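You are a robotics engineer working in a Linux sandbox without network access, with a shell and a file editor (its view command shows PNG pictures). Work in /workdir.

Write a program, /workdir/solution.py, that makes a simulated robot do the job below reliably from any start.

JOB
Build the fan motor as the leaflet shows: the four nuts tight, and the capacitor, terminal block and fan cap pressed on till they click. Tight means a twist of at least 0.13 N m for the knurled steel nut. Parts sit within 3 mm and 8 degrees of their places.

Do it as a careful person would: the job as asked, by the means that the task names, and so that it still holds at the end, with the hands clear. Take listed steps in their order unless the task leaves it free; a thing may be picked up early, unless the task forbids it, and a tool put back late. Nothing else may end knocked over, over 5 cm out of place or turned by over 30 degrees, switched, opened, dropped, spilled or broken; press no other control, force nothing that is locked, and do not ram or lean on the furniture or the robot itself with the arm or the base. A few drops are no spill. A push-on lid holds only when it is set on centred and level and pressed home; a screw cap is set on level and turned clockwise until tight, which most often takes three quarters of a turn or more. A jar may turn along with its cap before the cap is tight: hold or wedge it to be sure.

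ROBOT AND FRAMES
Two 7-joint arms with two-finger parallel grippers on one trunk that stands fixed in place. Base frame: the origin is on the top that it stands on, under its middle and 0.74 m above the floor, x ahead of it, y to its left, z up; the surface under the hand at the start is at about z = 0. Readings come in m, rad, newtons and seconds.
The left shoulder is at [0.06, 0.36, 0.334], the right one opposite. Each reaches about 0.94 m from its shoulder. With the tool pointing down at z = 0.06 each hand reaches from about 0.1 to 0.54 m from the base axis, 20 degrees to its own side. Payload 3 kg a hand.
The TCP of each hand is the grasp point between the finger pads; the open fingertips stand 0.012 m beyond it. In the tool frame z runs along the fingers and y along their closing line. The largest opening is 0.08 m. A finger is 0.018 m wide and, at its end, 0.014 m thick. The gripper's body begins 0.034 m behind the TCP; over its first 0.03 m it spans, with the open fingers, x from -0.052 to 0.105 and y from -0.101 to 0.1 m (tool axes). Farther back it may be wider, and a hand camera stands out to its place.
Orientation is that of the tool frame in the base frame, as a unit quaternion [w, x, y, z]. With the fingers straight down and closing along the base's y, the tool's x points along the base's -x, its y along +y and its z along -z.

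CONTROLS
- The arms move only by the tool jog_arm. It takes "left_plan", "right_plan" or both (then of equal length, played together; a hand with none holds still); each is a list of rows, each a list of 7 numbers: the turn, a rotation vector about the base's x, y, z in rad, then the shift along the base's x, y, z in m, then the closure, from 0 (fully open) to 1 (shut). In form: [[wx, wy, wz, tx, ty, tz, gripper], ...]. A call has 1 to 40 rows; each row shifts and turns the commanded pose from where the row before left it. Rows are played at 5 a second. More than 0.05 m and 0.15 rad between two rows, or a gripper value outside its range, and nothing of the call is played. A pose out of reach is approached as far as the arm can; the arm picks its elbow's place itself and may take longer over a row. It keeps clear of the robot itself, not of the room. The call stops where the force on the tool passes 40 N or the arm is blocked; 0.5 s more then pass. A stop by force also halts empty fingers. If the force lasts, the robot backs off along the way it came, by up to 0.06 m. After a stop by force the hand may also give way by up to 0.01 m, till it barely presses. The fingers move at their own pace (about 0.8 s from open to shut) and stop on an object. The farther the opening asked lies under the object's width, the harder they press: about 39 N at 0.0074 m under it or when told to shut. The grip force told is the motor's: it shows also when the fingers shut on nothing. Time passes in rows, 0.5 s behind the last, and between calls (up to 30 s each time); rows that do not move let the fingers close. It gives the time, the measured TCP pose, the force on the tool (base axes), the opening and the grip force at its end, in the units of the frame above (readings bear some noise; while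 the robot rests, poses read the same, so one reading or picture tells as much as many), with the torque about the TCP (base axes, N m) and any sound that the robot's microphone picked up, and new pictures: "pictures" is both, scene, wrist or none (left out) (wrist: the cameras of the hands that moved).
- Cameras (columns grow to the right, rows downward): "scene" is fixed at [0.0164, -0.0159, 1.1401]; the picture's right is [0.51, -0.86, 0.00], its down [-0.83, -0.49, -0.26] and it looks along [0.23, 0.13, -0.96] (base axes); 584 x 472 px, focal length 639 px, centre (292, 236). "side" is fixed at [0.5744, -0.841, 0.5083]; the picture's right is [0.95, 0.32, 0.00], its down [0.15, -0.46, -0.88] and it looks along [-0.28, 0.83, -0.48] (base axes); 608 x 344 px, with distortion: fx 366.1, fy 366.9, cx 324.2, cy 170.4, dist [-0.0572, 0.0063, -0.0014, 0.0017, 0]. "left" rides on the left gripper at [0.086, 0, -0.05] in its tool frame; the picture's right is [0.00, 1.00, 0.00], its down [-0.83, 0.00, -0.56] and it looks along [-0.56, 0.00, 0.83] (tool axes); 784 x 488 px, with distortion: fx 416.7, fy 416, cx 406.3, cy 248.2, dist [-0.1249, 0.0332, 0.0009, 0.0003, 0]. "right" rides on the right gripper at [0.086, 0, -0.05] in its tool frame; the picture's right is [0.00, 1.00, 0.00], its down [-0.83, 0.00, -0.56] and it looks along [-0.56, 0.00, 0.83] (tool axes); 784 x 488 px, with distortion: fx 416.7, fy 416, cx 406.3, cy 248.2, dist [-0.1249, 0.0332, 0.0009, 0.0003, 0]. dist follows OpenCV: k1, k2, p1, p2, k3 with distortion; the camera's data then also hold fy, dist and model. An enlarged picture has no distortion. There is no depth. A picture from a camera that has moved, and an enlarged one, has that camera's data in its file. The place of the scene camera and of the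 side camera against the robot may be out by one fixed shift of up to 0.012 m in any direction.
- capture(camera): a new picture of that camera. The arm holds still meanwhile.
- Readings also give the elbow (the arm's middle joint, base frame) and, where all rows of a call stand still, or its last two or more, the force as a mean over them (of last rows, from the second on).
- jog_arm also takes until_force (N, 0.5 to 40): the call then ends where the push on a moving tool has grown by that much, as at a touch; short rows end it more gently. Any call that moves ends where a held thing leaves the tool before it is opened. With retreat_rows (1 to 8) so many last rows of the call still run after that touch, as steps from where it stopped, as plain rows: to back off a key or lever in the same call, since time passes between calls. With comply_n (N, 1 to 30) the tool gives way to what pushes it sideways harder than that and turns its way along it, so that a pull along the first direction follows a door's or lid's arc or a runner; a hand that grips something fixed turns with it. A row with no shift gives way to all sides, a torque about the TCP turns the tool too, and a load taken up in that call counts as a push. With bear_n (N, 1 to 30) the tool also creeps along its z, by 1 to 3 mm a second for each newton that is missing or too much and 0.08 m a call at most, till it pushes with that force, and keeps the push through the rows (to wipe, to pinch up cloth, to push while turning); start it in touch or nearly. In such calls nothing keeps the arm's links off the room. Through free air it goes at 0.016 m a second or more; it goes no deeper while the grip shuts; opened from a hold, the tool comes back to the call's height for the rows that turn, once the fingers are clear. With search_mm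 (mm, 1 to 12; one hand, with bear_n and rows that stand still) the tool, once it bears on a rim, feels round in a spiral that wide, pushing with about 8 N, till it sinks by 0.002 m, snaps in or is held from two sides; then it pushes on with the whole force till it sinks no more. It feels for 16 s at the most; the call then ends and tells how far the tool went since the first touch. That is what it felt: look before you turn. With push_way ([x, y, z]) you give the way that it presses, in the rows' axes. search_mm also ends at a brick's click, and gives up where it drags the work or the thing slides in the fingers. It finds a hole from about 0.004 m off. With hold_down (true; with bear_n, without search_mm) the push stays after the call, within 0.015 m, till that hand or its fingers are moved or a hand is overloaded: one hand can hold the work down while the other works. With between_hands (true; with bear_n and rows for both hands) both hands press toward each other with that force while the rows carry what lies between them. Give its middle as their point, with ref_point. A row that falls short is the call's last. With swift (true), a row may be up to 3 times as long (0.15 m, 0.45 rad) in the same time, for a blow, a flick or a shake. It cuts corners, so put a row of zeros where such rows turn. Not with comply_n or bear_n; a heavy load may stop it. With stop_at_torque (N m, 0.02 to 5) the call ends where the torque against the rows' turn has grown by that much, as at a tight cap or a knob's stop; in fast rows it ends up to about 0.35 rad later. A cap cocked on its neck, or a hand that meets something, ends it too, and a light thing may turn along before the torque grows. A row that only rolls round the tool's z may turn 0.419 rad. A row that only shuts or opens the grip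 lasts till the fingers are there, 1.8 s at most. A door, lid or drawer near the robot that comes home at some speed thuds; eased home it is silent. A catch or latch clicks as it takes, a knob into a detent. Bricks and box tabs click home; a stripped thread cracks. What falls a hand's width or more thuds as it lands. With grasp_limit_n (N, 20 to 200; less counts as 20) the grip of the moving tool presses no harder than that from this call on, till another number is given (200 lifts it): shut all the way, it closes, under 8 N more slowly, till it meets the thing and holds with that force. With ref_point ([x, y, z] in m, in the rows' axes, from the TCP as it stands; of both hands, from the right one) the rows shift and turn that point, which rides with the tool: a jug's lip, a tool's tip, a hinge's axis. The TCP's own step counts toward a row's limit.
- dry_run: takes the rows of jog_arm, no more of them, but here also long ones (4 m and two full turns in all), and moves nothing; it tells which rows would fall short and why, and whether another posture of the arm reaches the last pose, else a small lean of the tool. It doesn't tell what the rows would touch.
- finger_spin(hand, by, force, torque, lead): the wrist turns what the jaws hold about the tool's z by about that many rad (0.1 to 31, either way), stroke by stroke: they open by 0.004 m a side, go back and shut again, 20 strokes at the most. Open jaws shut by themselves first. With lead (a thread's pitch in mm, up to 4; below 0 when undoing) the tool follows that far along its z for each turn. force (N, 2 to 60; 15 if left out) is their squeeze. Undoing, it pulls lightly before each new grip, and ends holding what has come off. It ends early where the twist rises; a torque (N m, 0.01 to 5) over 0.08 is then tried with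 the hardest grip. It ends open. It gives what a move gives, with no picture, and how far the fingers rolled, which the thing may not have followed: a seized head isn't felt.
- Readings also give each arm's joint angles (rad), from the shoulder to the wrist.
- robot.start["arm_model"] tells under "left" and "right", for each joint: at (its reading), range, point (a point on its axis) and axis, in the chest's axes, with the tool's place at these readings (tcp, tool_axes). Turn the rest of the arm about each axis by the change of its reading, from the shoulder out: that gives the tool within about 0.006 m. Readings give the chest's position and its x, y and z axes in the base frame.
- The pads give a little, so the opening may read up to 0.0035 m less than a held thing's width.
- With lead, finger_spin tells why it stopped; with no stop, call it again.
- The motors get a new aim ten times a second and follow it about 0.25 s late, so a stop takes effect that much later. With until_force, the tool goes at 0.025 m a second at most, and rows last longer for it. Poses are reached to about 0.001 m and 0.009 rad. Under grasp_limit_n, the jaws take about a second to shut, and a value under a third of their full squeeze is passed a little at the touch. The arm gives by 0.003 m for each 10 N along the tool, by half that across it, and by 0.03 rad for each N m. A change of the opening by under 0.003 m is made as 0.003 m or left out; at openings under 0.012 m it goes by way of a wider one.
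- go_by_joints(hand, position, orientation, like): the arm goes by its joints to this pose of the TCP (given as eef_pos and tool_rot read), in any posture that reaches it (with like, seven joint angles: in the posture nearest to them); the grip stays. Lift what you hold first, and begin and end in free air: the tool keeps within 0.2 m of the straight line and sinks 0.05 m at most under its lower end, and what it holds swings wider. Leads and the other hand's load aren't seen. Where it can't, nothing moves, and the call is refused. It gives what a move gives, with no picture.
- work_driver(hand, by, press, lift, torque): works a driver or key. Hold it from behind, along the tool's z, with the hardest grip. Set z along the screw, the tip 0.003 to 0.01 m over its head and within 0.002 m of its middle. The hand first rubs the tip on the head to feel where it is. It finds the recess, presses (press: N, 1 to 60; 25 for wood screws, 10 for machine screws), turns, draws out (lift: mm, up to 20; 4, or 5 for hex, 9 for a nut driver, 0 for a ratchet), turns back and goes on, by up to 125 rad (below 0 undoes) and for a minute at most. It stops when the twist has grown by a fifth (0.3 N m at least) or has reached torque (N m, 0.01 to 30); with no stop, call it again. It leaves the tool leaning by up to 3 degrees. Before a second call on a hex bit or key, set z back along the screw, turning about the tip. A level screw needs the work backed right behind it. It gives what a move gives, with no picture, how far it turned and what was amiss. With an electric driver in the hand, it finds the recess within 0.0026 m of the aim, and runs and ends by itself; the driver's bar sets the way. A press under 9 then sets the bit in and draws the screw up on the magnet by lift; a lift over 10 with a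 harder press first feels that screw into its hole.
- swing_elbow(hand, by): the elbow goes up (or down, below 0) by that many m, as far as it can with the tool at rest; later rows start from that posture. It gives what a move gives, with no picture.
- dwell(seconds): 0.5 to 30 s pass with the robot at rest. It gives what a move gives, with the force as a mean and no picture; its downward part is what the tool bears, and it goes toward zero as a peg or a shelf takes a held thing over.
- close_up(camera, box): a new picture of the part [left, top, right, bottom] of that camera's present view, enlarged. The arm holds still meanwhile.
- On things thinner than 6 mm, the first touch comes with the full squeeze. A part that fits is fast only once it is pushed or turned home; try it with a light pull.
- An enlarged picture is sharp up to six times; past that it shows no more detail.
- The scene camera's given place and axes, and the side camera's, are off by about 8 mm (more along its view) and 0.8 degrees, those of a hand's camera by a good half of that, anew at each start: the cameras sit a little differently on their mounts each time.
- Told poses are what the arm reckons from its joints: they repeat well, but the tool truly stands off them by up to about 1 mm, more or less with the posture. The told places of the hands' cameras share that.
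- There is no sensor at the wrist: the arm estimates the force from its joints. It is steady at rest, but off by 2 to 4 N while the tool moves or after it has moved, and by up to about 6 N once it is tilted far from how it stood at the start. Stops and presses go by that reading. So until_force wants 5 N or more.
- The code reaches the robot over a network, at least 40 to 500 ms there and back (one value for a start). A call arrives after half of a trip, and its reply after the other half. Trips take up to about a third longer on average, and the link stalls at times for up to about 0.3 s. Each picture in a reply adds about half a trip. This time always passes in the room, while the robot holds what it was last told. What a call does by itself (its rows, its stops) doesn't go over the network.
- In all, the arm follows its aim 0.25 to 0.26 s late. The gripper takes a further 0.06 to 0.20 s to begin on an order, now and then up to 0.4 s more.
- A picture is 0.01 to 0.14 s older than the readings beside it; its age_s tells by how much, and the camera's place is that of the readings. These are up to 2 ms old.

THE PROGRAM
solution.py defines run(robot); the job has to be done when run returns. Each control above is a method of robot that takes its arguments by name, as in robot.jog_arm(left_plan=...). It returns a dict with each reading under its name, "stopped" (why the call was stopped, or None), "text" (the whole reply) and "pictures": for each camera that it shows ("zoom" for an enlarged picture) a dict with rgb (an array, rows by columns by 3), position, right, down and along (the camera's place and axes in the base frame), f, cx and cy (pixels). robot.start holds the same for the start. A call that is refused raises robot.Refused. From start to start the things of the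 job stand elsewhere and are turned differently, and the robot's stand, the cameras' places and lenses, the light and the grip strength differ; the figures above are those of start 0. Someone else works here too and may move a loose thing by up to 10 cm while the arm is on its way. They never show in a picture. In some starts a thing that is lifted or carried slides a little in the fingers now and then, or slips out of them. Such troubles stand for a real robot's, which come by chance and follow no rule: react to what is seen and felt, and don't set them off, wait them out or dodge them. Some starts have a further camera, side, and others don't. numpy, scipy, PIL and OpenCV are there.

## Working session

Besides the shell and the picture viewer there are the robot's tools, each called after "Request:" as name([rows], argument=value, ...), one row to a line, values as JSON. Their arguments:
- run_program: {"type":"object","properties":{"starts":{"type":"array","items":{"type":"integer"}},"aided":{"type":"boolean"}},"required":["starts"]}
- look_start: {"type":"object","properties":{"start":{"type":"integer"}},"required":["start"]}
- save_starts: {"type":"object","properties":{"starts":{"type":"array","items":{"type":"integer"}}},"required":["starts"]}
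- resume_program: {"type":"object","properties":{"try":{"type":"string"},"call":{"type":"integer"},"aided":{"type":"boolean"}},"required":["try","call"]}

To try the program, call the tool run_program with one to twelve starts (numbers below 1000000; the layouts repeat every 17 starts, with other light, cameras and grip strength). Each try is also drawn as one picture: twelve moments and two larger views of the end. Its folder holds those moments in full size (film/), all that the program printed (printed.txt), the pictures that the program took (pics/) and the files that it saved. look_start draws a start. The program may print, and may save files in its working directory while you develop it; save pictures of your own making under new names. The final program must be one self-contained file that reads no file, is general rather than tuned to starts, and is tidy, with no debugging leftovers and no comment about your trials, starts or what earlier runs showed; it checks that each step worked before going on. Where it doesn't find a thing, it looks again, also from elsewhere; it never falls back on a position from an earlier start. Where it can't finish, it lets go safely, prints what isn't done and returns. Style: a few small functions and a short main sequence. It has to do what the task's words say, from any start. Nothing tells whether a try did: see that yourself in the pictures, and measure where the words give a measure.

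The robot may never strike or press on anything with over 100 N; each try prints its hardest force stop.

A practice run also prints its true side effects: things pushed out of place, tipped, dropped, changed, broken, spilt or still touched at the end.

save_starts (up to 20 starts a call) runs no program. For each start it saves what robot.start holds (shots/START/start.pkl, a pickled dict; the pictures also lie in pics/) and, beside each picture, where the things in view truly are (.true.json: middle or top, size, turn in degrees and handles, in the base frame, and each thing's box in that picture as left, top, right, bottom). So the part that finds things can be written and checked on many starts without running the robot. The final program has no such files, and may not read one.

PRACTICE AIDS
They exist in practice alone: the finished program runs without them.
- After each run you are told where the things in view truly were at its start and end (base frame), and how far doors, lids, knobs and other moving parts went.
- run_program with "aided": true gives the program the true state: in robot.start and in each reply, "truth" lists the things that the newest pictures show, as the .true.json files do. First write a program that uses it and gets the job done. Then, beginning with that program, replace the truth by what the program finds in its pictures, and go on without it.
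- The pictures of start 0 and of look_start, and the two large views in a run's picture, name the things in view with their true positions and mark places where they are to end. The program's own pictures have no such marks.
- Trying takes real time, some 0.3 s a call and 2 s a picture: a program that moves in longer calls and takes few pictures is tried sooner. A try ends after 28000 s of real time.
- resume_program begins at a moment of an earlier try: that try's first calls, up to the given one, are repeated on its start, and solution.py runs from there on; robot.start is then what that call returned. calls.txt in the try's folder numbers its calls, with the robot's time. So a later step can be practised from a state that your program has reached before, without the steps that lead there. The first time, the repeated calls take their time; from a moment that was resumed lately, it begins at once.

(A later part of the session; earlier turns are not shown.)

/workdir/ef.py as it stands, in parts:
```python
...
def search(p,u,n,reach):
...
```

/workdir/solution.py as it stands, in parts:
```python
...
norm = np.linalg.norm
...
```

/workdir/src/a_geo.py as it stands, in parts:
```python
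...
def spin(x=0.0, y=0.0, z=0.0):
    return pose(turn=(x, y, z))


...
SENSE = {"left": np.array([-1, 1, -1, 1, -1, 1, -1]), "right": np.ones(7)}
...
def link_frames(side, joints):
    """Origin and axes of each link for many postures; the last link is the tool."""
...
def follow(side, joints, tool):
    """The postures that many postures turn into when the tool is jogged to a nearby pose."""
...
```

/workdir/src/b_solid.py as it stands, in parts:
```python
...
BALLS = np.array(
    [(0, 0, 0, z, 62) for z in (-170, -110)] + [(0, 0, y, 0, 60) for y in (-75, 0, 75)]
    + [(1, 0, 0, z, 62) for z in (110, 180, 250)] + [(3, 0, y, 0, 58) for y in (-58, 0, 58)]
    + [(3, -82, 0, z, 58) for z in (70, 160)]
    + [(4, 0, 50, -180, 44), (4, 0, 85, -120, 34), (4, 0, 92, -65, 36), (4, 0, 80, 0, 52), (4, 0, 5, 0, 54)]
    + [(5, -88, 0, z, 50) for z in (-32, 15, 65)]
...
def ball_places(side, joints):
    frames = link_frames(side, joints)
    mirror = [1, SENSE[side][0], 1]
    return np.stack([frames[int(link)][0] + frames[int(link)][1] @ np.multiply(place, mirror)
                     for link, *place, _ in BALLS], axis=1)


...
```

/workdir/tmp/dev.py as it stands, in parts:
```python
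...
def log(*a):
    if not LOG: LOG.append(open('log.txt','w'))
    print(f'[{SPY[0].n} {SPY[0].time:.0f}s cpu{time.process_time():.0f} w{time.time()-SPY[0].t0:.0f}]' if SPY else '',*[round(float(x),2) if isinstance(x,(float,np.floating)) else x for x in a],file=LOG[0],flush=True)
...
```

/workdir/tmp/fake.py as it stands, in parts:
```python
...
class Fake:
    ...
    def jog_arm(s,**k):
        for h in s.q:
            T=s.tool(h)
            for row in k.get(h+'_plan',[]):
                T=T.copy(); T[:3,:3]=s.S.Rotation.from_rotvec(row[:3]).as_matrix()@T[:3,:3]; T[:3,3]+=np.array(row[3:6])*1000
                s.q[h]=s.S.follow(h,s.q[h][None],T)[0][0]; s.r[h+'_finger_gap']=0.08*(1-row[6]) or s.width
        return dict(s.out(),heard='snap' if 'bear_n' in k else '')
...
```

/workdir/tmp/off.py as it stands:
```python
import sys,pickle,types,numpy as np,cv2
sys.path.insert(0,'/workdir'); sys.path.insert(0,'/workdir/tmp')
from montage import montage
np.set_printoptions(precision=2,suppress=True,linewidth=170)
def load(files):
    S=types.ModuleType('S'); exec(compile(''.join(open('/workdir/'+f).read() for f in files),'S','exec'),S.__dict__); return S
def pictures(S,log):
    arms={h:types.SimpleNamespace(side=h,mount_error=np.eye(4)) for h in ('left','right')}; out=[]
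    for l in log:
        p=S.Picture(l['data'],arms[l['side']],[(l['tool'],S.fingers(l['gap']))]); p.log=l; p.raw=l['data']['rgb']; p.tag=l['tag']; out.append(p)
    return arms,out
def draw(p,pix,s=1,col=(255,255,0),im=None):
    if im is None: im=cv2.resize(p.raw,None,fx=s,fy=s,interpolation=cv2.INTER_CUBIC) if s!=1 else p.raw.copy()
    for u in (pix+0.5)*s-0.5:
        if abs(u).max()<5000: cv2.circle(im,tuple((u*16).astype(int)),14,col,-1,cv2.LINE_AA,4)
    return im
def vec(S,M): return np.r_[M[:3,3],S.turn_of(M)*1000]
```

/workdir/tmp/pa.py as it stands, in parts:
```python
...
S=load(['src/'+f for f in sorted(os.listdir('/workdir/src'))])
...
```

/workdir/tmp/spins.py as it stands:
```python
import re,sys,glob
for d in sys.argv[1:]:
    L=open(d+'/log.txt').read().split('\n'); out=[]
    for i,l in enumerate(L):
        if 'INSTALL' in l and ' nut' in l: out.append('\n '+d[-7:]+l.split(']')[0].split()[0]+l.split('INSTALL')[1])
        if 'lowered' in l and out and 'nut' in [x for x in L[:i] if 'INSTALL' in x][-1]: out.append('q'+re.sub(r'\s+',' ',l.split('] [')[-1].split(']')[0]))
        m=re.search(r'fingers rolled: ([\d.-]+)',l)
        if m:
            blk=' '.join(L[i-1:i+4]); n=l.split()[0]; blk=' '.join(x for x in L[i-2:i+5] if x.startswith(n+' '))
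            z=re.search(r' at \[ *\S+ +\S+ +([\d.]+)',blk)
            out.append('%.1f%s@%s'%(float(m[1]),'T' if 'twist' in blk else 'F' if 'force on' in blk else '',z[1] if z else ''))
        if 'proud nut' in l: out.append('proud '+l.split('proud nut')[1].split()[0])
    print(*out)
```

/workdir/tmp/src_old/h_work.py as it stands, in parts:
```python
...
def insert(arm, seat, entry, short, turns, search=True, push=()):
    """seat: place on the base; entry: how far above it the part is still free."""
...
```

```bash
cd /workdir && python3 tmp/spins.py runs/026_start* | cut -c1-200; grep -h -B6 -A6 "finger_spin.*force on the tool passed" runs/026_start*/log.txt | cut -c1-210 | grep -v strokes
```

```text
 start19[345 right nut (-69, -34, 73) q 1.1 0.49 -0.01 2.06 0.01 0.59 1.47 16.0@91.8 16.0@91.2 5.6T@90.3 0.0T@90.1 2.0@89.9 proud 0.13 
 start19[373 left nut (-1, 34, 73) q 0.68 0.16 0.01 2.62 -0. 0.35 0.3  16.0@92.4 16.0@91. 5.5T@90.8 0.0T@90.6 0.0T@90.4 proud -0.25 
 start19[400 left nut (-69, 34, 73) q 0.52 0.1 0.01 2.73 -0.02 0.32 -2.45 16.0@92.8 16.0@90.5 6.0T@89.4 0.3T@89.3 2.0@89.3 proud 0.24 
 start19[428 left nut (-1, -34, 73) q 0.76 0.04 0.02 2.8 -0.02 0.29 -2.47 16.0@93.9 16.0@92.5 6.0F@92.7 0.0F@92.4 0.0F@92.4 proud 0.0

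 start22[291 right nut (-69, -34, 73) q 1.07 0.22 0.05 2.52 -0.02 0.39 1.4  16.0@92.4 16.0@90.5 6.0T@89.7 0.0T@89.5 2.0@89.5 proud -0.0 
 start22[323 left nut (-1, 34, 73) q 0.9 0.2 0.04 2.55 -0.04 0.4 -0.58 16.0@91.6 16.0@90.8 6.0T@90.3 0.0T@90.1 2.0@89.8 proud 0.0 
 start22[352 left nut (-69, 34, 73) q 0.85 0.1 0. 2.73 0.01 0.31 -2.02 16.0@90.9 16.0@88.9 6.4T@88.6 0.0T@88.4 2.0@88.8 proud 0.0 
 start22[399 left nut (-1, -34, 73) q 1.03 0.12 0.05 2.67 -0.01 0.34 -1.76 16.0@92.4 16.0@90.1 6.0T@89.2 0.0T@89.1 0.8T@88.9 proud 0.0

 start23[310 right nut (-69, -34, 73) q 1.14 0.41 0.07 2.2 -0.06 0.54 -1.63 16.0@92.9 16.0@92.1 5.9T@91.2 1.4T@91.3 2.0@91.4 proud 0.07 
 start23[338 left nut (-1, 34, 73) q 0.8 0.06 -0.01 2.79 0.02 0.29 0.53 16.0@92.8 16.0@91.2 6.1T@91. 1.4T@91.1 2.0@91.2 proud -0.93 
 start23[415 right nut (-69, 34, 73) q 1.05 0.47 0.05 2.1 -0.04 0.58 -0.45 16.0@93.1 16.0@90.8 6.0T@89.5 6.4T@88.2 2.0@88.1 proud 0.0 
 start23[463 right nut (-1, -34, 73) q 0.99 0.28 0.16 2.43 -0.09 0.44 1.21 16.0@92.5 16.0@90.5 6.2T@90. 0.9T@89.9 2.0@89.7 proud 0.27

 start24[281 left nut (-69, -34, 73) q 0.95 0.25 -0.01 2.48 0.01 0.41 -0.74 16.0@92.2 16.0@91. 6.1T@90.4 0.0T@90.3 2.0@89.9 proud -0.0 
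 start24[316 right nut (-1, 34, 73) q 0.62 0.15 0.04 2.64 -0.01 0.35 -0.82 16.0@93.2 16.0@91.1 6.0T@90.6 0.0T@90.5 2.0@90.6 proud 0.21 
 start24[403 right nut (-69, 34, 73) q 0.83 0.25 -0.06 2.48 0.06 0.42 1.59 16.0@92.5 16.0@90.5 5.6T@89.9 1.1T@90. 2.0@89.8 proud 0.61 
 start24[452 left nut (-1, -34, 73) q 1. 0.35 0.03 2.3 -0.02 0.49 -1.93 16.0@92.4 16.0@89.3 6.4T@88.4 0.0T@88.2 2.0@88.5 proud 2.88 1.6T@93.5 0.6T@93.6 0.6T@94.2 0.0T@94.1 0.9T@94.6 0.8T@94.6 0.0T@94.

 start25[288 left nut (-69, -34, 73) q 0.9 0.11 -0.04 2.71 0.02 0.32 0.63 16.0@91.6 16.0@91. 7.4T@92.7 0.6T@93.2 1.1@91. proud 0.0 
 start25[316 left nut (-1, 34, 73) q 0.94 0.28 -0.1 2.43 0.06 0.43 -0.74 16.0@90.5 16.0@89.5 6.0T@89.1 0.0T@89. 2.0@89.4 proud 0.0 
 start25[366 left nut (-69, 34, 73) q 0.74 0.18 -0.01 2.6 -0.02 0.36 -0.79 16.0@91.8 16.0@90.3 5.8T@89.8 0.0T@89.6 2.0@90. proud -0.63 
 start25[401 right nut (-1, -34, 73) q 0.9 0.18 0.04 2.58 -0. 0.38 0.64 16.0@91. 16.0@87.9 6.2T@86.5 1.4T@86.4 2.0@86.4 proud 1.96


 start28[338 right nut (-69, -34, 73) q 1.19 0.45 0.03 2.13 -0.03 0.56 -1.61 16.0@94.3 16.0@92.8 5.4T@93.2 0.0T@93.3 2.0@93. proud 0.0 
 start28[364 right nut (-1, 34, 73) q 1. 0.37 0.06 2.26 -0.03 0.51 1.38 16.0@92.7 16.0@91.6 5.7T@90.6 0.0T@90.5 2.0@90.4 proud 0.25 
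 start28[389 right nut (-69, 34, 73) q 1.07 0.5 0.04 2.03 -0.02 0.61 0.9  16.0@92.7 16.0@92. 5.9T@90.6 0.2T@90.6 2.0@90.5 proud 0.45 
 start28[434 right nut (-1, -34, 73) q 1.11 0.31 0.07 2.36 -0.05 0.47 -0.33 16.0@95.4 16.0@93.3 5.7T@92.4 0.0T@92.4 2.0@92.5 proud -0.0
[438 1428s cpu220 w4137]    > finger_spin {'by': 16, 'force': 35, 'torque': 0.17} fingers rolled: 16.005
[438 1428s cpu220 w4137]      at [325.9  96.4  93.9] [ 0.8 -0.7  0.7] [0.1, 0.14, 0.06] gap 28.1
[439 1486s cpu220 w4369]    > finger_spin {'by': 16, 'force': 35, 'torque': 0.17} fingers rolled: 16.005
[439 1486s cpu220 w4369]      at [325.8  96.3  92.5] [-0.2 -1.   0.6] [0.23, 0.15, -0.02] gap 28.1
[440 1513s cpu220 w4477]    > finger_spin {'by': 16, 'force': 35, 'torque': 0.17} stopped: the force on the tool passed its limit at 43 N (the readings are from after the stop); the commanded pose is now the me
[440 1513s cpu220 w4477]    > finger_spin {'by': 16, 'force': 35, 'torque': 0.17} fingers rolled: 6.021
[440 1513s cpu220 w4477]      at [313.3 111.5  92.7] [-0.5 -2.7  0.6] [0.26, 0.05, -0.08] gap 27.7
[441 1521s cpu220 w4508]    > finger_spin {'by': 16, 'force': 35, 'torque': 0.17} stopped: the force on the tool passed its limit at 40 N (the readings are from after the stop); the commanded pose is now the me
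[441 1521s cpu220 w4508]    > finger_spin {'by': 16, 'force': 35, 'torque': 0.17} fingers rolled: 0.0
[441 1521s cpu220 w4508]      at [308.  114.5  92.4] [ 0.5 -2.9  1.9] [0.25, 0.15, 0.07] gap 16.6
[442 1524s cpu220 w4521]    > finger_spin {'by': 2, 'force': 60, 'torque': 0.3} stopped: the force on the tool passed its limit at 40 N (the readings are from after the stop); the commanded pose is now the meas
[442 1524s cpu220 w4521]    > finger_spin {'by': 2, 'force': 60, 'torque': 0.3} fingers rolled: 0.0
[442 1524s cpu220 w4521]      at [304.2 118.4  92.4] [ 0.1 -1.9  4.2] [0.18, 0.19, 0.05] gap 16.6
[444 1525s cpu220 w4530]   proud nut 0.0 fit 0.18 like 0.19 clear 1.0 [ 0.05 -0.04 11.56 -1.73  8.72 -0.01] ERR[ 23.7 -26.4   0.4]t0
[445 1527s cpu220 w4533] STEP 13 block
[449 1538s cpu221 w4550] PICK left block [ 265.74 -202.97   13.2 ] top [ 212.83 -146.72  210.  ] tool [ 261.01 -197.94   22.86 1057.29 2445.98 -272.91] [ 1.96  0.05 -0.73  2.5  -0.87  0.22  1.24]
```

```bash
cd /workdir && cat > tmp/st.py <<'E'
import re,sys,glob,numpy as np,collections
np.set_printoptions(precision=2,suppress=True,linewidth=200)
D=collections.defaultdict(list); low=[]
for d in sys.argv[1:]:
    prev=None
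    for l in open(d+'/log.txt'):
        if 'INSTALL' in l: k=0; part=l.split('INSTALL')[1].split()[1]
        m=re.search(r'see (\w+) (\w+) fit ([\d.-]+) like ([\d.-]+) clear ([\d.]+)',l)
        if m:
            key=(m[1],m[2])
            if m[1]=='check_base': k+=1; key=(m[1],k)
            e=re.search(r'ERR\[([^]]*)\]',l); e=np.array(e[1].split(),float) if e else np.zeros(3)
            D[key].append([float(m[3]),float(m[4]),float(m[5]),np.hypot(*e[:2])])
            if m[1]=='check_base' and (float(m[3])<.55 or np.hypot(*e[:2])>1.3): low.append(f'{d[-2:]}{l.split()[0]} k{k} {part} f{m[3]} l{m[4]} c{m[5]} e{e}')
        m=re.search(r'proud (\w+) ([\d.-]+) fit ([\d.-]+) like ([\d.-]+) clear ([\d.]+)',l)
        if m: D['proud',m[1]].append([float(m[3]),float(m[4]),float(m[5]),float(m[2])])
for k in sorted(D,key=str):
    A=np.array(D[k]); print(k,len(A),'fit',np.quantile(A[:,0],[0,.1,.5]),'like',np.quantile(A[:,1],[0,.1,.5]),'last',np.quantile(A[:,3],[.5,.9,1]))
print(*low,sep='\n')
E
python3 tmp/st.py runs/026_start* | grep -v "^('refine\|^('check_load" | cut -c1-150
```

```text
('check_base', 1) 114 fit [0.08 0.6  0.83] like [0.02 0.19 0.54] last [ 0.79  1.85 30.05]
('check_base', 2) 113 fit [0.16 0.55 0.8 ] like [-0.05  0.17  0.47] last [0.72 1.95 6.83]
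('find_base_again', 'base') 1 fit [0.8 0.8 0.8] like [0.44 0.44 0.44] last [1.4 1.4 1.4]
('proud', 'bearing') 13 fit [0.36 0.47 0.92] like [0.65 0.69 0.79] last [0.07 0.45 0.64]
('proud', 'block') 7 fit [0.55 0.58 0.68] like [0.76 0.77 0.77] last [3.08 3.2  3.23]
('proud', 'cap') 4 fit [0.67 0.69 0.77] like [0.79 0.79 0.8 ] last [1.9  4.05 4.16]
('proud', 'capacitor') 5 fit [0.33 0.39 0.75] like [0.5  0.56 0.72] last [-0.08  0.    0.  ]
('proud', 'fan') 5 fit [0.76 0.79 0.86] like [0.65 0.67 0.75] last [-0.55 -0.29 -0.12]
('proud', 'nut') 25 fit [0.13 0.21 0.81] like [-0.05  0.14  0.71] last [0.   1.42 3.92]
('proud', 'rotor') 7 fit [0.84 0.86 0.91] like [0.57 0.57 0.58] last [-0.76 -0.35 -0.24]
('proud', 'shield') 6 fit [0.72 0.74 0.88] like [0.51 0.54 0.57] last [0.08 0.66 0.77]
('proud', 'sleeve') 27 fit [0.28 0.64 0.8 ] like [0.24 0.39 0.69] last [0.18 0.73 0.92]
('proud', 'stator') 7 fit [0.73 0.74 0.8 ] like [0.55 0.56 0.59] last [-0.16  0.44  1.1 ]
('recognise', 'bearing') 18 fit [0.9  0.91 0.95] like [0.84 0.87 0.95] last [0.76 1.4  1.6 ]
('recognise', 'block') 21 fit [0.79 0.87 0.93] like [0.6  0.78 0.88] last [0. 0. 0.]
('recognise', 'cap') 12 fit [0.33 0.39 0.71] like [0.58 0.6  0.66] last [197.28 283.84 293.68]
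('recognise', 'capacitor') 15 fit [0.57 0.7  0.89] like [0.61 0.71 0.83] last [1.   1.63 2.2 ]
('recognise', 'fan') 5 fit [0.9  0.91 0.94] like [0.79 0.8  0.84] last [1.4  1.91 2.04]
('recognise', 'nut') 38 fit [0.01 0.71 0.88] like [0.01 0.67 0.73] last [ 0.75  1.79 83.86]
('recognise', 'rotor') 13 fit [0.72 0.76 0.83] like [0.56 0.57 0.59] last [0.81 1.38 1.77]
('recognise', 'shield') 6 fit [0.86 0.88 0.92] like [0.73 0.74 0.77] last [0.94 1.55 1.57]
('recognise', 'sleeve') 41 fit [0.6  0.77 0.93] like [0.67 0.8  0.85] last [0.94 1.35 2.2 ]
('recognise', 'stator') 13 fit [0.53 0.58 0.77] like [0.54 0.59 0.66] last [1.04 1.49 1.94]
17[204 k1 sleeve f0.41 l0.24 c0.42 e[1.3 1.4 0.8]
19[376 k1 nut f0.86 l0.63 c0.57 e[-1.3 -0.1 -0. ]
19[379 k2 nut f0.81 l0.61 c0.53 e[-1.4 -0.1 -0.2]
19[483 k1 block f0.08 l0.11 c0.47 e[ 27.  -13.2   3. ]
19[490 k1 block f0.55 l0.44 c0.47 e[-1.8 -0.3 -0.6]
19[493 k2 block f0.5 l0.33 c0.34 e[-2.  -0.3 -0.9]
19[535 k1 capacitor f0.77 l0.38 c0.41 e[-2.  -0.7  0. ]
19[538 k2 capacitor f0.51 l0.12 c0.25 e[-1.9 -0.6  0. ]
19[561 k1 fan f0.48 l0.24 c0.35 e[ 1.  -0.5  1.4]
19[588 k1 cap f0.29 l0.22 c0.38 e[-1.4 -2.3  1.5]
19[591 k2 cap f0.36 l0.15 c0.31 e[-0.2  0.3 -2.1]
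22[113 k2 stator f0.52 l0.66 c0.76 e[ 0.3 -0.3 -0.1]
22[199 k1 sleeve f0.51 l0.12 c0.32 e[1.1 0.9 0.7]
23[418 k1 nut f0.61 l0.07 c0.26 e[-3.7  0.6  0.6]
23[421 k2 nut f0.57 l0.04 c0.21 e[-1.6 -0.5 -0.5]
23[534 k2 block f0.48 l0.35 c0.35 e[-0.2 -2.6 -1.5]
23[611 k2 capacitor f0.33 l0.09 c0.22 e[ 2.1  0.9 -1.3]
24[185 k2 sleeve f0.36 l0.2 c0.38 e[ 3.  -1.   1.2]
24[565 k1 block f0.35 l0.4 c0.5 e[-0.1  1.7  0.8]
24[568 k2 block f0.59 l0.33 c0.35 e[-3.1  0.2 -1.5]
24[653 k1 capacitor f0.7 l0.37 c0.43 e[-2.3 -0.5 -0.1]
24[656 k2 capacitor f0.61 l0.24 c0.27 e[-1.6 -0.2  0.6]
25[68 k1 bearing f0.86 l0.75 c1.0 e[-0.6  1.3 -1.1]
25[98 k1 stator f0.88 l0.73 c0.76 e[-0.6  1.3 -0.7]
25[101 k2 stator f0.83 l0.52 c0.45 e[-0.6  1.2 -1.1]
25[118 k1 rotor f0.89 l0.62 c0.62 e[-0.5  1.6 -1. ]
25[121 k2 rotor f0.87 l0.56 c0.57 e[-0.6  1.7 -0.9]
25[163 k1 sleeve f0.82 l0.6 c0.69 e[-1.   1.1 -0.7]
25[166 k2 sleeve f0.83 l0.62 c0.67 e[-0.9  1.1 -0.5]
25[271 k1 bearing f0.82 l0.7 c0.58 e[-0.7  1.9 -0.5]
25[274 k2 bearing f0.89 l0.72 c0.57 e[-0.5  1.5 -1.2]
25[291 k1 nut f0.82 l0.76 c0.59 e[-0.6  2.2 -0.5]
25[294 k2 nut f0.93 l0.58 c0.48 e[-0.7  1.6 -1.4]
25[319 k1 nut f0.32 l0.31 c0.49 e[ 2.8 -2.7 -3.8]
25[322 k2 nut f0.62 l0.34 c0.4 e[-2.9 -0.3 -1.4]
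25[370 k1 nut f0.64 l0.41 c0.44 e[-2.2  0.6 -0.7]
25[373 k2 nut f0.49 l0.23 c0.28 e[ 1.2  1.7 -0.7]
25[411 k1 nut f0.58 l0.66 c0.61 e[-1.5  1.1 -2. ]
25[414 k2 nut f0.65 l0.64 c0.56 e[-2.1  1.2 -0.5]
25[475 k1 block f0.89 l0.52 c0.47 e[-0.9  1.4 -0.9]
25[478 k2 block f0.49 l0.35 c0.32 e[-0.8  1.4 -1.1]
25[524 k1 capacitor f0.75 l0.45 c0.45 e[-0.5  1.6 -0.3]
25[527 k2 capacitor f0.81 l0.26 c0.28 e[-0.2  1.7 -0.3]
25[551 k1 fan f0.88 l0.52 c0.46 e[-1.1  1.3 -0.1]
25[554 k2 fan f0.78 l0.4 c0.42 e[-0.9  1.2  0.2]
25[618 k1 cap f0.7 l0.49 c0.46 e[-0.8  1.3 -0. ]
25[621 k2 cap f0.67 l0.39 c0.41 e[-1.4  1.5 -1. ]
25[628 k1 cap f0.68 l0.5 c0.46 e[-0.9  1.4 -0.1]
25[631 k2 cap f0.66 l0.4 c0.41 e[-1.6  1.7 -1.1]
25[638 k1 cap f0.7 l0.31 c0.4 e[-0.6  1.6 -0. ]
25[641 k2 cap f0.78 l0.32 c0.37 e[-0.6  1.3 -0.7]
25[677 k1 cap f0.81 l0.5 c0.47 e[-1.   0.9  0.1]
28[705 k2 capacitor f0.16 l0.08 c0.2 e[ 3.6  5.8 -4.8]
28[728 k1 fan f0.29 l0.19 c0.37 e[-0.6  1.8  2.9]
28[731 k2 fan f0.36 l0.07 c0.25 e[-0.2  1.6  0. ]
```

```bash
cd /workdir && ls runs/026_start19/pics | head -8; ls runs/026_start19/pics | wc -l; cat runs/026_start19/pics/$(ls runs/026_start19/pics | grep json | sed -n 40p) | head -c 700; echo; ls runs/026_start19/ | grep -v "^o" | tr '\n' ' '; sed -n 345,352p runs/026_start19/calls.txt | cut -c1-200; ls runs/026_start19/pics | grep -v json| sed -n 100,104p; grep -c close_up runs/026_start19/calls.txt
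```

```text
000_left.json
000_left.png
000_right.json
000_right.png
000_scene.json
000_scene.png
000_side.json
000_side.png
382
{"position": [0.4507, 0.1128, 0.26], "right": [-0.1418, -0.9899, 0.0016], "down": [-0.8175, 0.1181, 0.5638], "along": [-0.5583, 0.0787, -0.8259], "f": 1357.9, "cx": 422.5, "cy": -230.5, "age_s": 0.035}
calls.txt film film.png log.txt pics printed.txt solution.py state091_0bearing.pkl state114_1stator.pkl state137_2rotor.pkl state157_3sleeve.pkl state179_4sleeve.pkl state201_5sleeve.pkl state231_6sleeve.pkl state259_7shield.pkl state282_8bearing.pkl state334_9nut.pkl state361_10nut.pkl state390_11nut.pkl state418_12nut.pkl state445_13block.pkl state500_14capacitor.pkl state546_15fan.pkl state569_16cap.pkl 345 691.0 s go_by_joints
346 691.2 s close_up
347 691.5 s close_up
348 693.3 s jog_arm
349 693.5 s close_up
350 693.8 s close_up
351 696.6 s jog_arm
352 697.7 s jog_arm
320_zoom.png
326_zoom.png
328_zoom.png
330_zoom.png
340_zoom.png
185
```

```bash
cd /workdir && ls runs/026_start19/pics | grep -v json| sed -n 104,116p | tr '\n' ' '; head -3 runs/026_start19/calls.txt; grep close_up runs/026_start19/calls.txt | sed -n 96,110p | cut -d' ' -f1 | tr '\n' ' '; grep "see " runs/026_start19/log.txt | cut -d' ' -f1 | tr -d '[' | awk '$1>300 && $1<380' | tr '\n' ' '; ls runs/026_start19/pics | grep -v json| head -14 | tr '\n' ' '; cat runs/026_start19/printed.txt | tail -5 | cut -c1-300
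```

```text
340_zoom.png 347_zoom.png 350_zoom.png 352_zoom.png 357_zoom.png 359_zoom.png 361_zoom.png 366_zoom.png 367_zoom.png 370_zoom.png 371_zoom.png 375_zoom.png 381_zoom.png 1 4.1 s jog_arm
2 6.5 s go_by_joints
3 9.4 s go_by_joints
288 290 299 306 308 310 315 317 319 324 325 327 328 332 337 307 309 311 316 318 320 325 326 328 329 338 340 342 347 348 350 351 366 368 370 375 376 378 379 000_left.png 000_right.png 000_scene.png 000_side.png 001_left.png 001_right.png 006_zoom.png 010_zoom.png 012_zoom.png 017_zoom.png 024_zoom.png 027_zoom.png 030_zoom.png 034_zoom.png The fan motor is built.
calls 614 cpu 257 | 311: the bearing is not where it was; 483: the base has been moved; 598: mend cap 4.2; 604: mend cap 3.8
```

```bash
cd /workdir && for d in runs/02[0-6]_start*; do [ -f $d/log.txt ] && grep -H -A1 "TROUBLE.*\(slipped\|gone from\)" $d/log.txt | grep -v "^--" | cut -c6-190; done | head -60
```

```text
026_start24/log.txt:[355 1028s cpu193 w2747] TROUBLE the nut is gone from its place in build advance take_part pick
026_start24/log.txt-[358 1033s cpu193 w2755] FIND nut [ 274.8  -367.65   12.38]
026_start25/log.txt:[344 1079s cpu204 w3078] TROUBLE the nut is gone from its place in build advance take_part pick
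026_start25/log.txt-[346 1081s cpu204 w3081] FIND nut [ 300.   -287.58   10.51]
026_start25/log.txt:[572 1866s cpu277 w5512] TROUBLE a part slipped out of the fingers in set_down reach travel _cmd command
026_start25/log.txt-[574 1869s cpu277 w5517] FIND cap [ 192.69 -131.66  181.  ]
```

```bash
cd /workdir && cat > /tmp/p.py <<'E'
import numpy as np
def run(robot):
    robot.jog_arm(right_plan=[[0,0,0,-0.015,-0.02,0,0.7]]*10)
    r=robot.jog_arm(right_plan=[[0.003,0.002,0,0,0,0,0.7]]*2, grasp_limit_n=40)
    print(r['right_joint angles'], r['time_s'], r['right_eef_pos'])
    g=0.67
    still=lambda c,z=0:[0,0,0,0,0,z,c]
    q=r['right_joint angles'][6]
    for name,kw,ax in (('plain',{},[0,0,-1]),('plain2',{},[0.009,0,-1]),('swift',{'swift':True},[0,0,-1])):
        back=(q+0.785+2.3)
        ax=np.array(ax)/np.linalg.norm(ax)
        rows=[still(g,-0.0005)]+[[*map(float,-ax*back/11),0,0,0,g]]*11+[still(g),still(0.8)]+[[*map(float,ax*4.6/11),0,0,0,0.8]]*11
        try:
            r=robot.jog_arm(right_plan=rows,**kw); q=r['right_joint angles'][6]
            print(name,r['right_joint angles'], r['time_s'], r['right_eef_pos'],r['stopped'],r['text'][:200].replace('\n','|'))
        except robot.Refused as e: print(name,'refused',e)
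E
cp /tmp/p.py solution.py
```

```text
(no output)
```

Request:
run_program(starts=[0], aided=true)

```text
start 0: the program ran to its end; ended at 14 s after 5 calls; force stops 0; side effects: none; picture: runs/028_start0/film.png
truly, at the start (base frame, m): motor base middle [0.358, 0.075, 0.041], turned -84.0 degrees; ball bearing middle [0.334, 0.37, 0.017], turned -88.0 degrees; ball bearing middle [0.337, 0.29, 0.017], turned -88.0 degrees; small wound stator middle [0.492, 0.456, 0.027], turned -51.0 degrees; rotor middle [0.266, 0.526, 0.052], turned 149.0 degrees; distance sleeve middle [0.252, 0.417, 0.034], turned -88.0 degrees; distance sleeve middle [0.255, 0.357, 0.034], turned -88.0 degrees; distance sleeve middle [0.257, 0.297, 0.034], turned -88.0 degrees; distance sleeve middle [0.26, 0.237, 0.034], turned -88.0 degrees; end shield middle [0.435, -0.121, 0.015], turned -90.0 degrees; white fan middle [0.337, -0.405, 0.008], turned 139.0 degrees; knurled steel nut middle [0.327, -0.27, 0.013], turned 160.0 degrees; knurled steel nut middle [0.254, -0.025, 0.007], turned 136.0 degrees; knurled steel nut middle [0.213, 0.055, 0.007], turned 13.0 degrees; knurled steel nut middle [0.265, -0.278, 0.013], turned -90.0 degrees; capacitor middle [0.095, -0.129, 0.013], turned -46.0 degrees
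truly, at the end (base frame, m): motor base middle [0.358, 0.075, 0.041], turned -84.0 degrees; ball bearing middle [0.334, 0.37, 0.017], turned -88.0 degrees; ball bearing middle [0.337, 0.29, 0.017], turned -88.0 degrees; small wound stator middle [0.492, 0.456, 0.027], turned -51.0 degrees; rotor middle [0.266, 0.526, 0.052], turned 149.0 degrees; distance sleeve middle [0.252, 0.417, 0.034], turned -88.0 degrees; distance sleeve middle [0.255, 0.357, 0.034], turned -88.0 degrees; distance sleeve middle [0.257, 0.297, 0.034], turned -88.0 degrees; distance sleeve middle [0.26, 0.237, 0.034], turned -88.0 degrees; end shield middle [0.435, -0.121, 0.015], turned -90.0 degrees; white fan middle [0.337, -0.405, 0.008], turned 139.0 degrees; knurled steel nut middle [0.327, -0.27, 0.013], turned 160.0 degrees; knurled steel nut middle [0.254, -0.025, 0.007], turned 136.0 degrees; knurled steel nut middle [0.213, 0.055, 0.007], turned 13.0 degrees; knurled steel nut middle [0.265, -0.278, 0.013], turned -90.0 degrees; capacitor middle [0.095, -0.129, 0.013], turned -46.0 degrees
[0.403, -0.56, -0.028, 2.813, -0.009, 0.888, 0.384] 3.9 [0.3755, -0.2342, 0.26]
plain [0.883, -0.628, -0.529, 2.798, -0.386, 0.948, -2.128] 8.0 [0.3759, -0.2351, 0.2587] stopped in row 12 (right hand): the arm was blocked (forearm on something outside); the commanded pose is now the measured one time_s: 8.0|left_eef_pos: [0.5, 0.4489, 0.2884]|left_tool_rot: [0.0, 0.0, 1.0, 0.0]|left_wrist_force: [0.4, -0.8, -1.4]|left_moment: [0.14, -0.01, 0.06]|left_finger_gap: 0.0802|left_grasp_force: 0.1|l
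plain2 [0.881, -0.628, -0.527, 2.801, -0.387, 0.942, -2.423] 10.6 [0.3762, -0.2355, 0.2582] stopped in row 6 (right hand): the arm was blocked (forearm on something outside); the commanded pose is now the measured one time_s: 10.6|left_eef_pos: [0.5, 0.4489, 0.2884]|left_tool_rot: [0.0, 0.0, 1.0, 0.0]|left_wrist_force: [-0.3, -1.2, -1.3]|left_moment: [0.21, -0.03, 0.01]|left_finger_gap: 0.0802|left_grasp_force: 0.0
swift [0.876, -0.63, -0.527, 2.805, -0.391, 0.937, -2.726] 13.7 [0.3766, -0.237, 0.2574] stopped in row 8 (right hand): the arm was blocked (forearm on something outside); the commanded pose is now the measured one time_s: 13.7|left_eef_pos: [0.5, 0.4489, 0.2884]|left_tool_rot: [0.0, 0.0, 1.0, 0.0]|left_wrist_force: [0.3, -0.5, -1.1]|left_moment: [0.1, 0.0, 0.03]|left_finger_gap: 0.0802|left_grasp_force: 0.1|lef
```

View /workdir/runs/028_start0/film.png

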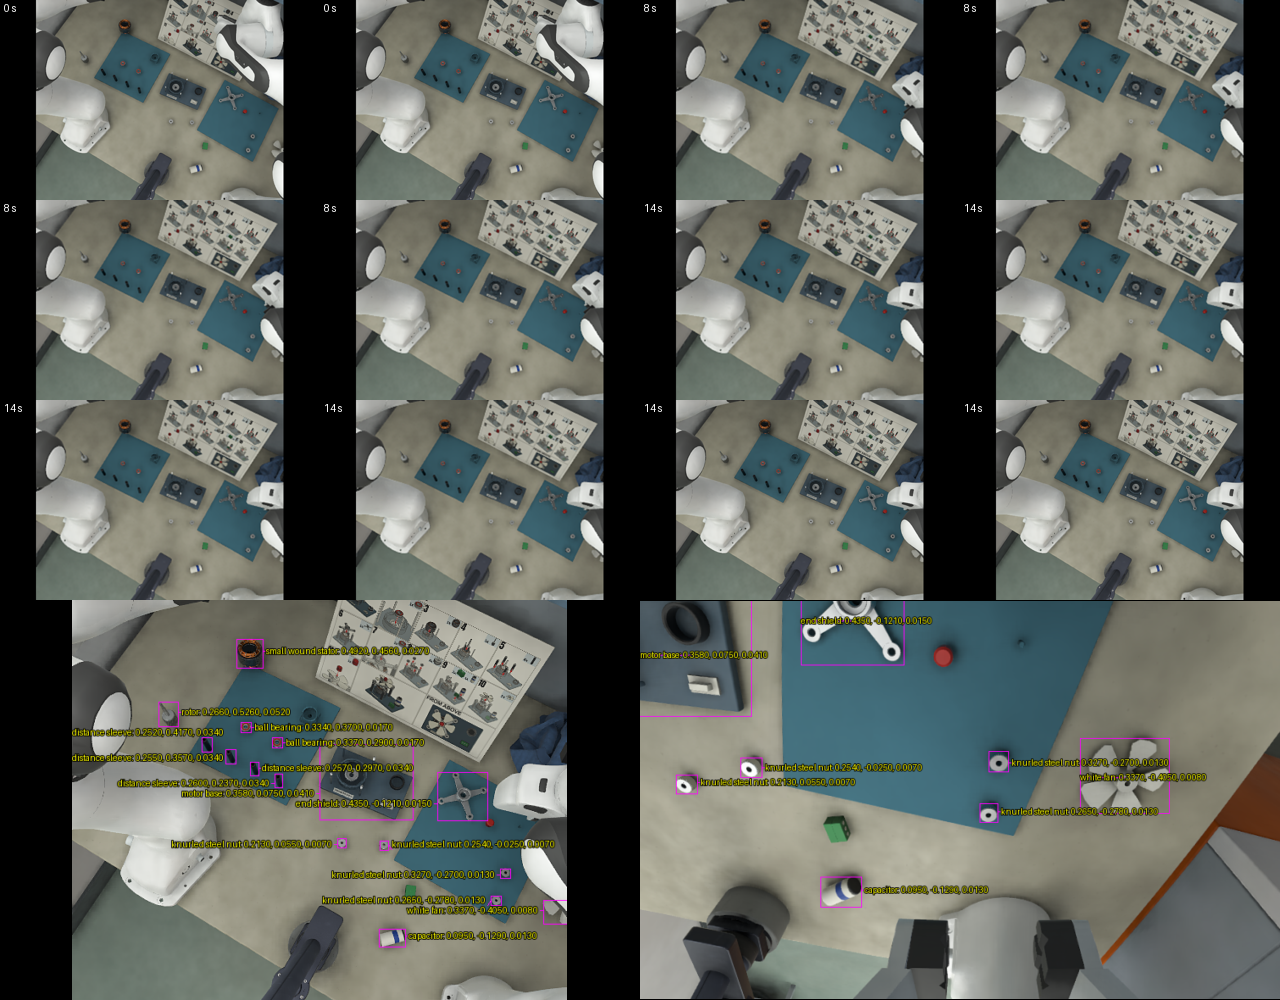

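```bash
cd /workdir && cat > /tmp/q.py <<'E'
import sys; sys.path.insert(0,'/workdir/tmp')
from pa import *
F=pickle.load(open('/workdir/tmp/found0.pkl','rb')); T=S.cKDTree(F['room'])
for q in ([0.403, -0.56, -0.028, 2.813, -0.009, 0.888, 0.384],[0.883, -0.628, -0.529, 2.798, -0.386, 0.948, -2.128]):
    P=S.ball_places('right',np.array(q))[0]; d,i=T.query(P); 
    for k in range(5,21): print(k,P[k].round(),S.BALLS[k,4],round(d[k]-S.BALLS[k,4]),F['room'][i[k]].round())
E
python3 /tmp/q.py
```

```text
5 [   6. -383.  427.] 62.0 120 [  -4. -564.  425.]
6 [ -28. -397.  487.] 62.0 105 [ -29. -564.  475.]
7 [ -62. -412.  546.] 62.0 90 [ -53. -564.  550.]
8 [  -8. -454.  645.] 58.0 52 [  -4. -564.  650.]
9 [ -29. -401.  646.] 58.0 106 [ -29. -564.  650.]
10 [ -51. -347.  646.] 58.0 159 [ -53. -564.  650.]
11 [  69. -362.  665.] 58.0 145 [  70. -564.  675.]
12 [ 134. -335.  608.] 58.0 172 [ 145. -564.  600.]
13 [ 147. -275.  581.] 44.0 245 [ 145. -564.  575.]
14 [ 177. -225.  544.] 34.0 250 [ 458. -216.  585.]
15 [ 214. -202.  509.] 36.0 220 [ 458. -191.  585.]
16 [ 265. -194.  468.] 52.0 174 [ 458. -191.  585.]
17 [ 293. -264.  467.] 54.0 149 [ 458. -265.  585.]
18 [ 377. -236.  499.] 50.0 68 [ 458. -240.  585.]
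19 [ 376. -235.  452.] 50.0 106 [ 458. -240.  585.]
20 [ 376. -235.  402.] 50.0 150 [ 458. -240.  585.]
5 [  19. -410.  423.] 62.0 92 [  21. -564.  425.]
6 [  -7. -442.  480.] 62.0 61 [  -4. -564.  475.]
7 [ -33. -473.  536.] 62.0 29 [ -29. -564.  525.]
8 [  35. -535.  614.] 58.0 -25 [  46. -564.  625.]
9 [  11. -485.  632.] 58.0 22 [  21. -564.  625.]
10 [ -13. -435.  649.] 58.0 71 [  -4. -564.  650.]
11 [ 109. -446.  652.] 58.0 61 [ 120. -564.  650.]
12 [ 166. -401.  599.] 58.0 105 [ 169. -564.  600.]
13 [ 163. -340.  572.] 44.0 181 [ 169. -564.  575.]
14 [ 179. -282.  537.] 34.0 248 [ 169. -564.  525.]
15 [ 209. -249.  504.] 36.0 226 [ 458. -240.  585.]
16 [ 258. -226.  466.] 52.0 181 [ 458. -216.  585.]
17 [ 305. -285.  466.] 54.0 140 [ 458. -290.  585.]
18 [ 377. -233.  498.] 50.0 70 [ 458. -240.  585.]
19 [ 377. -234.  451.] 50.0 107 [ 458. -240.  585.]
20 [ 376. -234.  401.] 50.0 152 [ 458. -240.  585.]
```

```bash
cd /workdir && cat > /tmp/q.py <<'E'
import sys; sys.path.insert(0,'/workdir/tmp')
from pa import *
def T_of(side,q):
    p,R=S.link_frames(side,q)[-1]; T=np.eye(4); T[:3,:3]=R[0]; T[:3,3]=p[0]; return T
for side,q in (('right',[0.403, -0.56, -0.028, 2.813, -0.009, 0.888, 0.384]),('left',[0.76,0.04,0.02,2.8,-0.02,0.29,-2.47]),('right',[1.1,0.49,-0.01,2.06,0.01,0.59,1.47])):
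    j=np.array(q)[None]; T=T_of(side,j); s=np.sign(q[6]+.785)*S.SENSE[side][6]
    for k in range(1,11):
        j,ok=S.follow(side,j,T@S.spin(z=-s*k*.42))
        if k%2==0: print(k*.42,j[0],S.link_frames(side,j)[3][0][0].round())
E
python3 /tmp/q.py; grep -h "PICK\|lowered" runs/026_start19/log.txt | sed -n 19,26p | cut -c1-200
```

```text
0.84 [ 0.56 -0.57 -0.2   2.81 -0.12  0.89 -0.37] [ -18. -428.  644.]
1.68 [ 0.72 -0.59 -0.36  2.81 -0.24  0.91 -1.11] [  -5. -456.  639.]
2.52 [ 0.88 -0.63 -0.53  2.8  -0.37  0.94 -1.86] [   9. -487.  631.]
3.36 [ 1.04 -0.7  -0.69  2.79 -0.5   0.99 -2.59] [  27. -520.  617.]
4.2 [ 1.2  -0.79 -0.84  2.77 -0.64  1.06 -3.32] [  49. -556.  595.]
0.84 [ 0.8   0.04 -0.02  2.8  -0.01  0.29 -1.63] [127. 293. 646.]
1.68 [ 0.84  0.04 -0.06  2.8  -0.01  0.29 -0.8 ] [127. 292. 646.]
2.52 [ 0.88  0.04 -0.1   2.8  -0.    0.29  0.04] [126. 292. 646.]
3.36 [ 0.92  0.04 -0.14  2.8   0.    0.29  0.87] [126. 292. 646.]
4.2 [ 0.96  0.04 -0.18  2.8   0.01  0.29  1.71] [126. 291. 646.]
0.84 [ 0.94  0.5   0.15  2.06 -0.12  0.59  0.72] [ 181. -173.  573.]
1.68 [ 0.79  0.51  0.3   2.05 -0.26  0.61 -0.03] [ 201. -184.  571.]
2.52 [ 0.63  0.55  0.46  2.05 -0.4   0.63 -0.78] [ 222. -196.  566.]
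3.36 [ 0.49  0.6   0.61  2.03 -0.54  0.67 -1.53] [ 244. -209.  558.]
4.2 [ 0.35  0.66  0.75  2.02 -0.68  0.72 -2.28] [ 268. -224.  546.]
[315 627s cpu168 w1468] PICK left bearing [188.72  14.25   3.35] top [188.72  14.25 210.  ] tool [  188.72    14.25    15.35  -810.28 -3035.3      0.  ] [ 1.21 -0.34  0.    2.79 -0.    0.69  0.69]
[330 649s cpu170 w1518]   lowered [ 0.96  0.21 -0.2 ] [ 0.6 -0.3  1.5] [0.64 0.06 0.02 2.77 0.01 0.32 1.02] ''
[337 676s cpu184 w1572] PICK right nut [226.9  134.68   5.58] top [228.5  133.99 210.  ] tool [  227.02   134.63    16.58   810.66 -3025.36   -11.74] [ 1.27  0.09 -0.03  2.3   0.02  0.75  0.7 ]
[352 697s cpu186 w1625]   lowered [ 0.18  0.05 -0.85] [ 0.4 -1.7 -1. ] [ 1.1   0.49 -0.01  2.06  0.01  0.59  1.47] ''
[365 908s cpu196 w2315] PICK left nut [ 170.09 -180.89    6.79] top [ 171.62 -178.59  210.  ] tool [  170.2   -180.71    17.79   408.38 -3102.04    22.67] [ 1.26  0.16  0.1   2.21 -0.    0.76  1.62]
[380 929s cpu198 w2376]   lowered [ 1.02  0.8  -0.04] [-0.6 -0.8  3.2] [ 0.68  0.16  0.01  2.62 -0.    0.35  0.3 ] ''
[392 1117s cpu207 w3001] PICK left nut [ 306.49 -273.67   11.25] top [ 304.22 -281.6   210.  ] tool [  306.31  -274.3     22.23 -2847.9   1179.71    10.4 ] [ 1.02  0.58  0.24  1.56 -0.2   1.07 -2.6 ]
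[408 1139s cpu209 w3071]   lowered [ 0.28 -0.1  -0.58] [-1.2 -2.1  1.6] [ 0.52  0.1   0.01  2.73 -0.02  0.32 -2.45] ''
```

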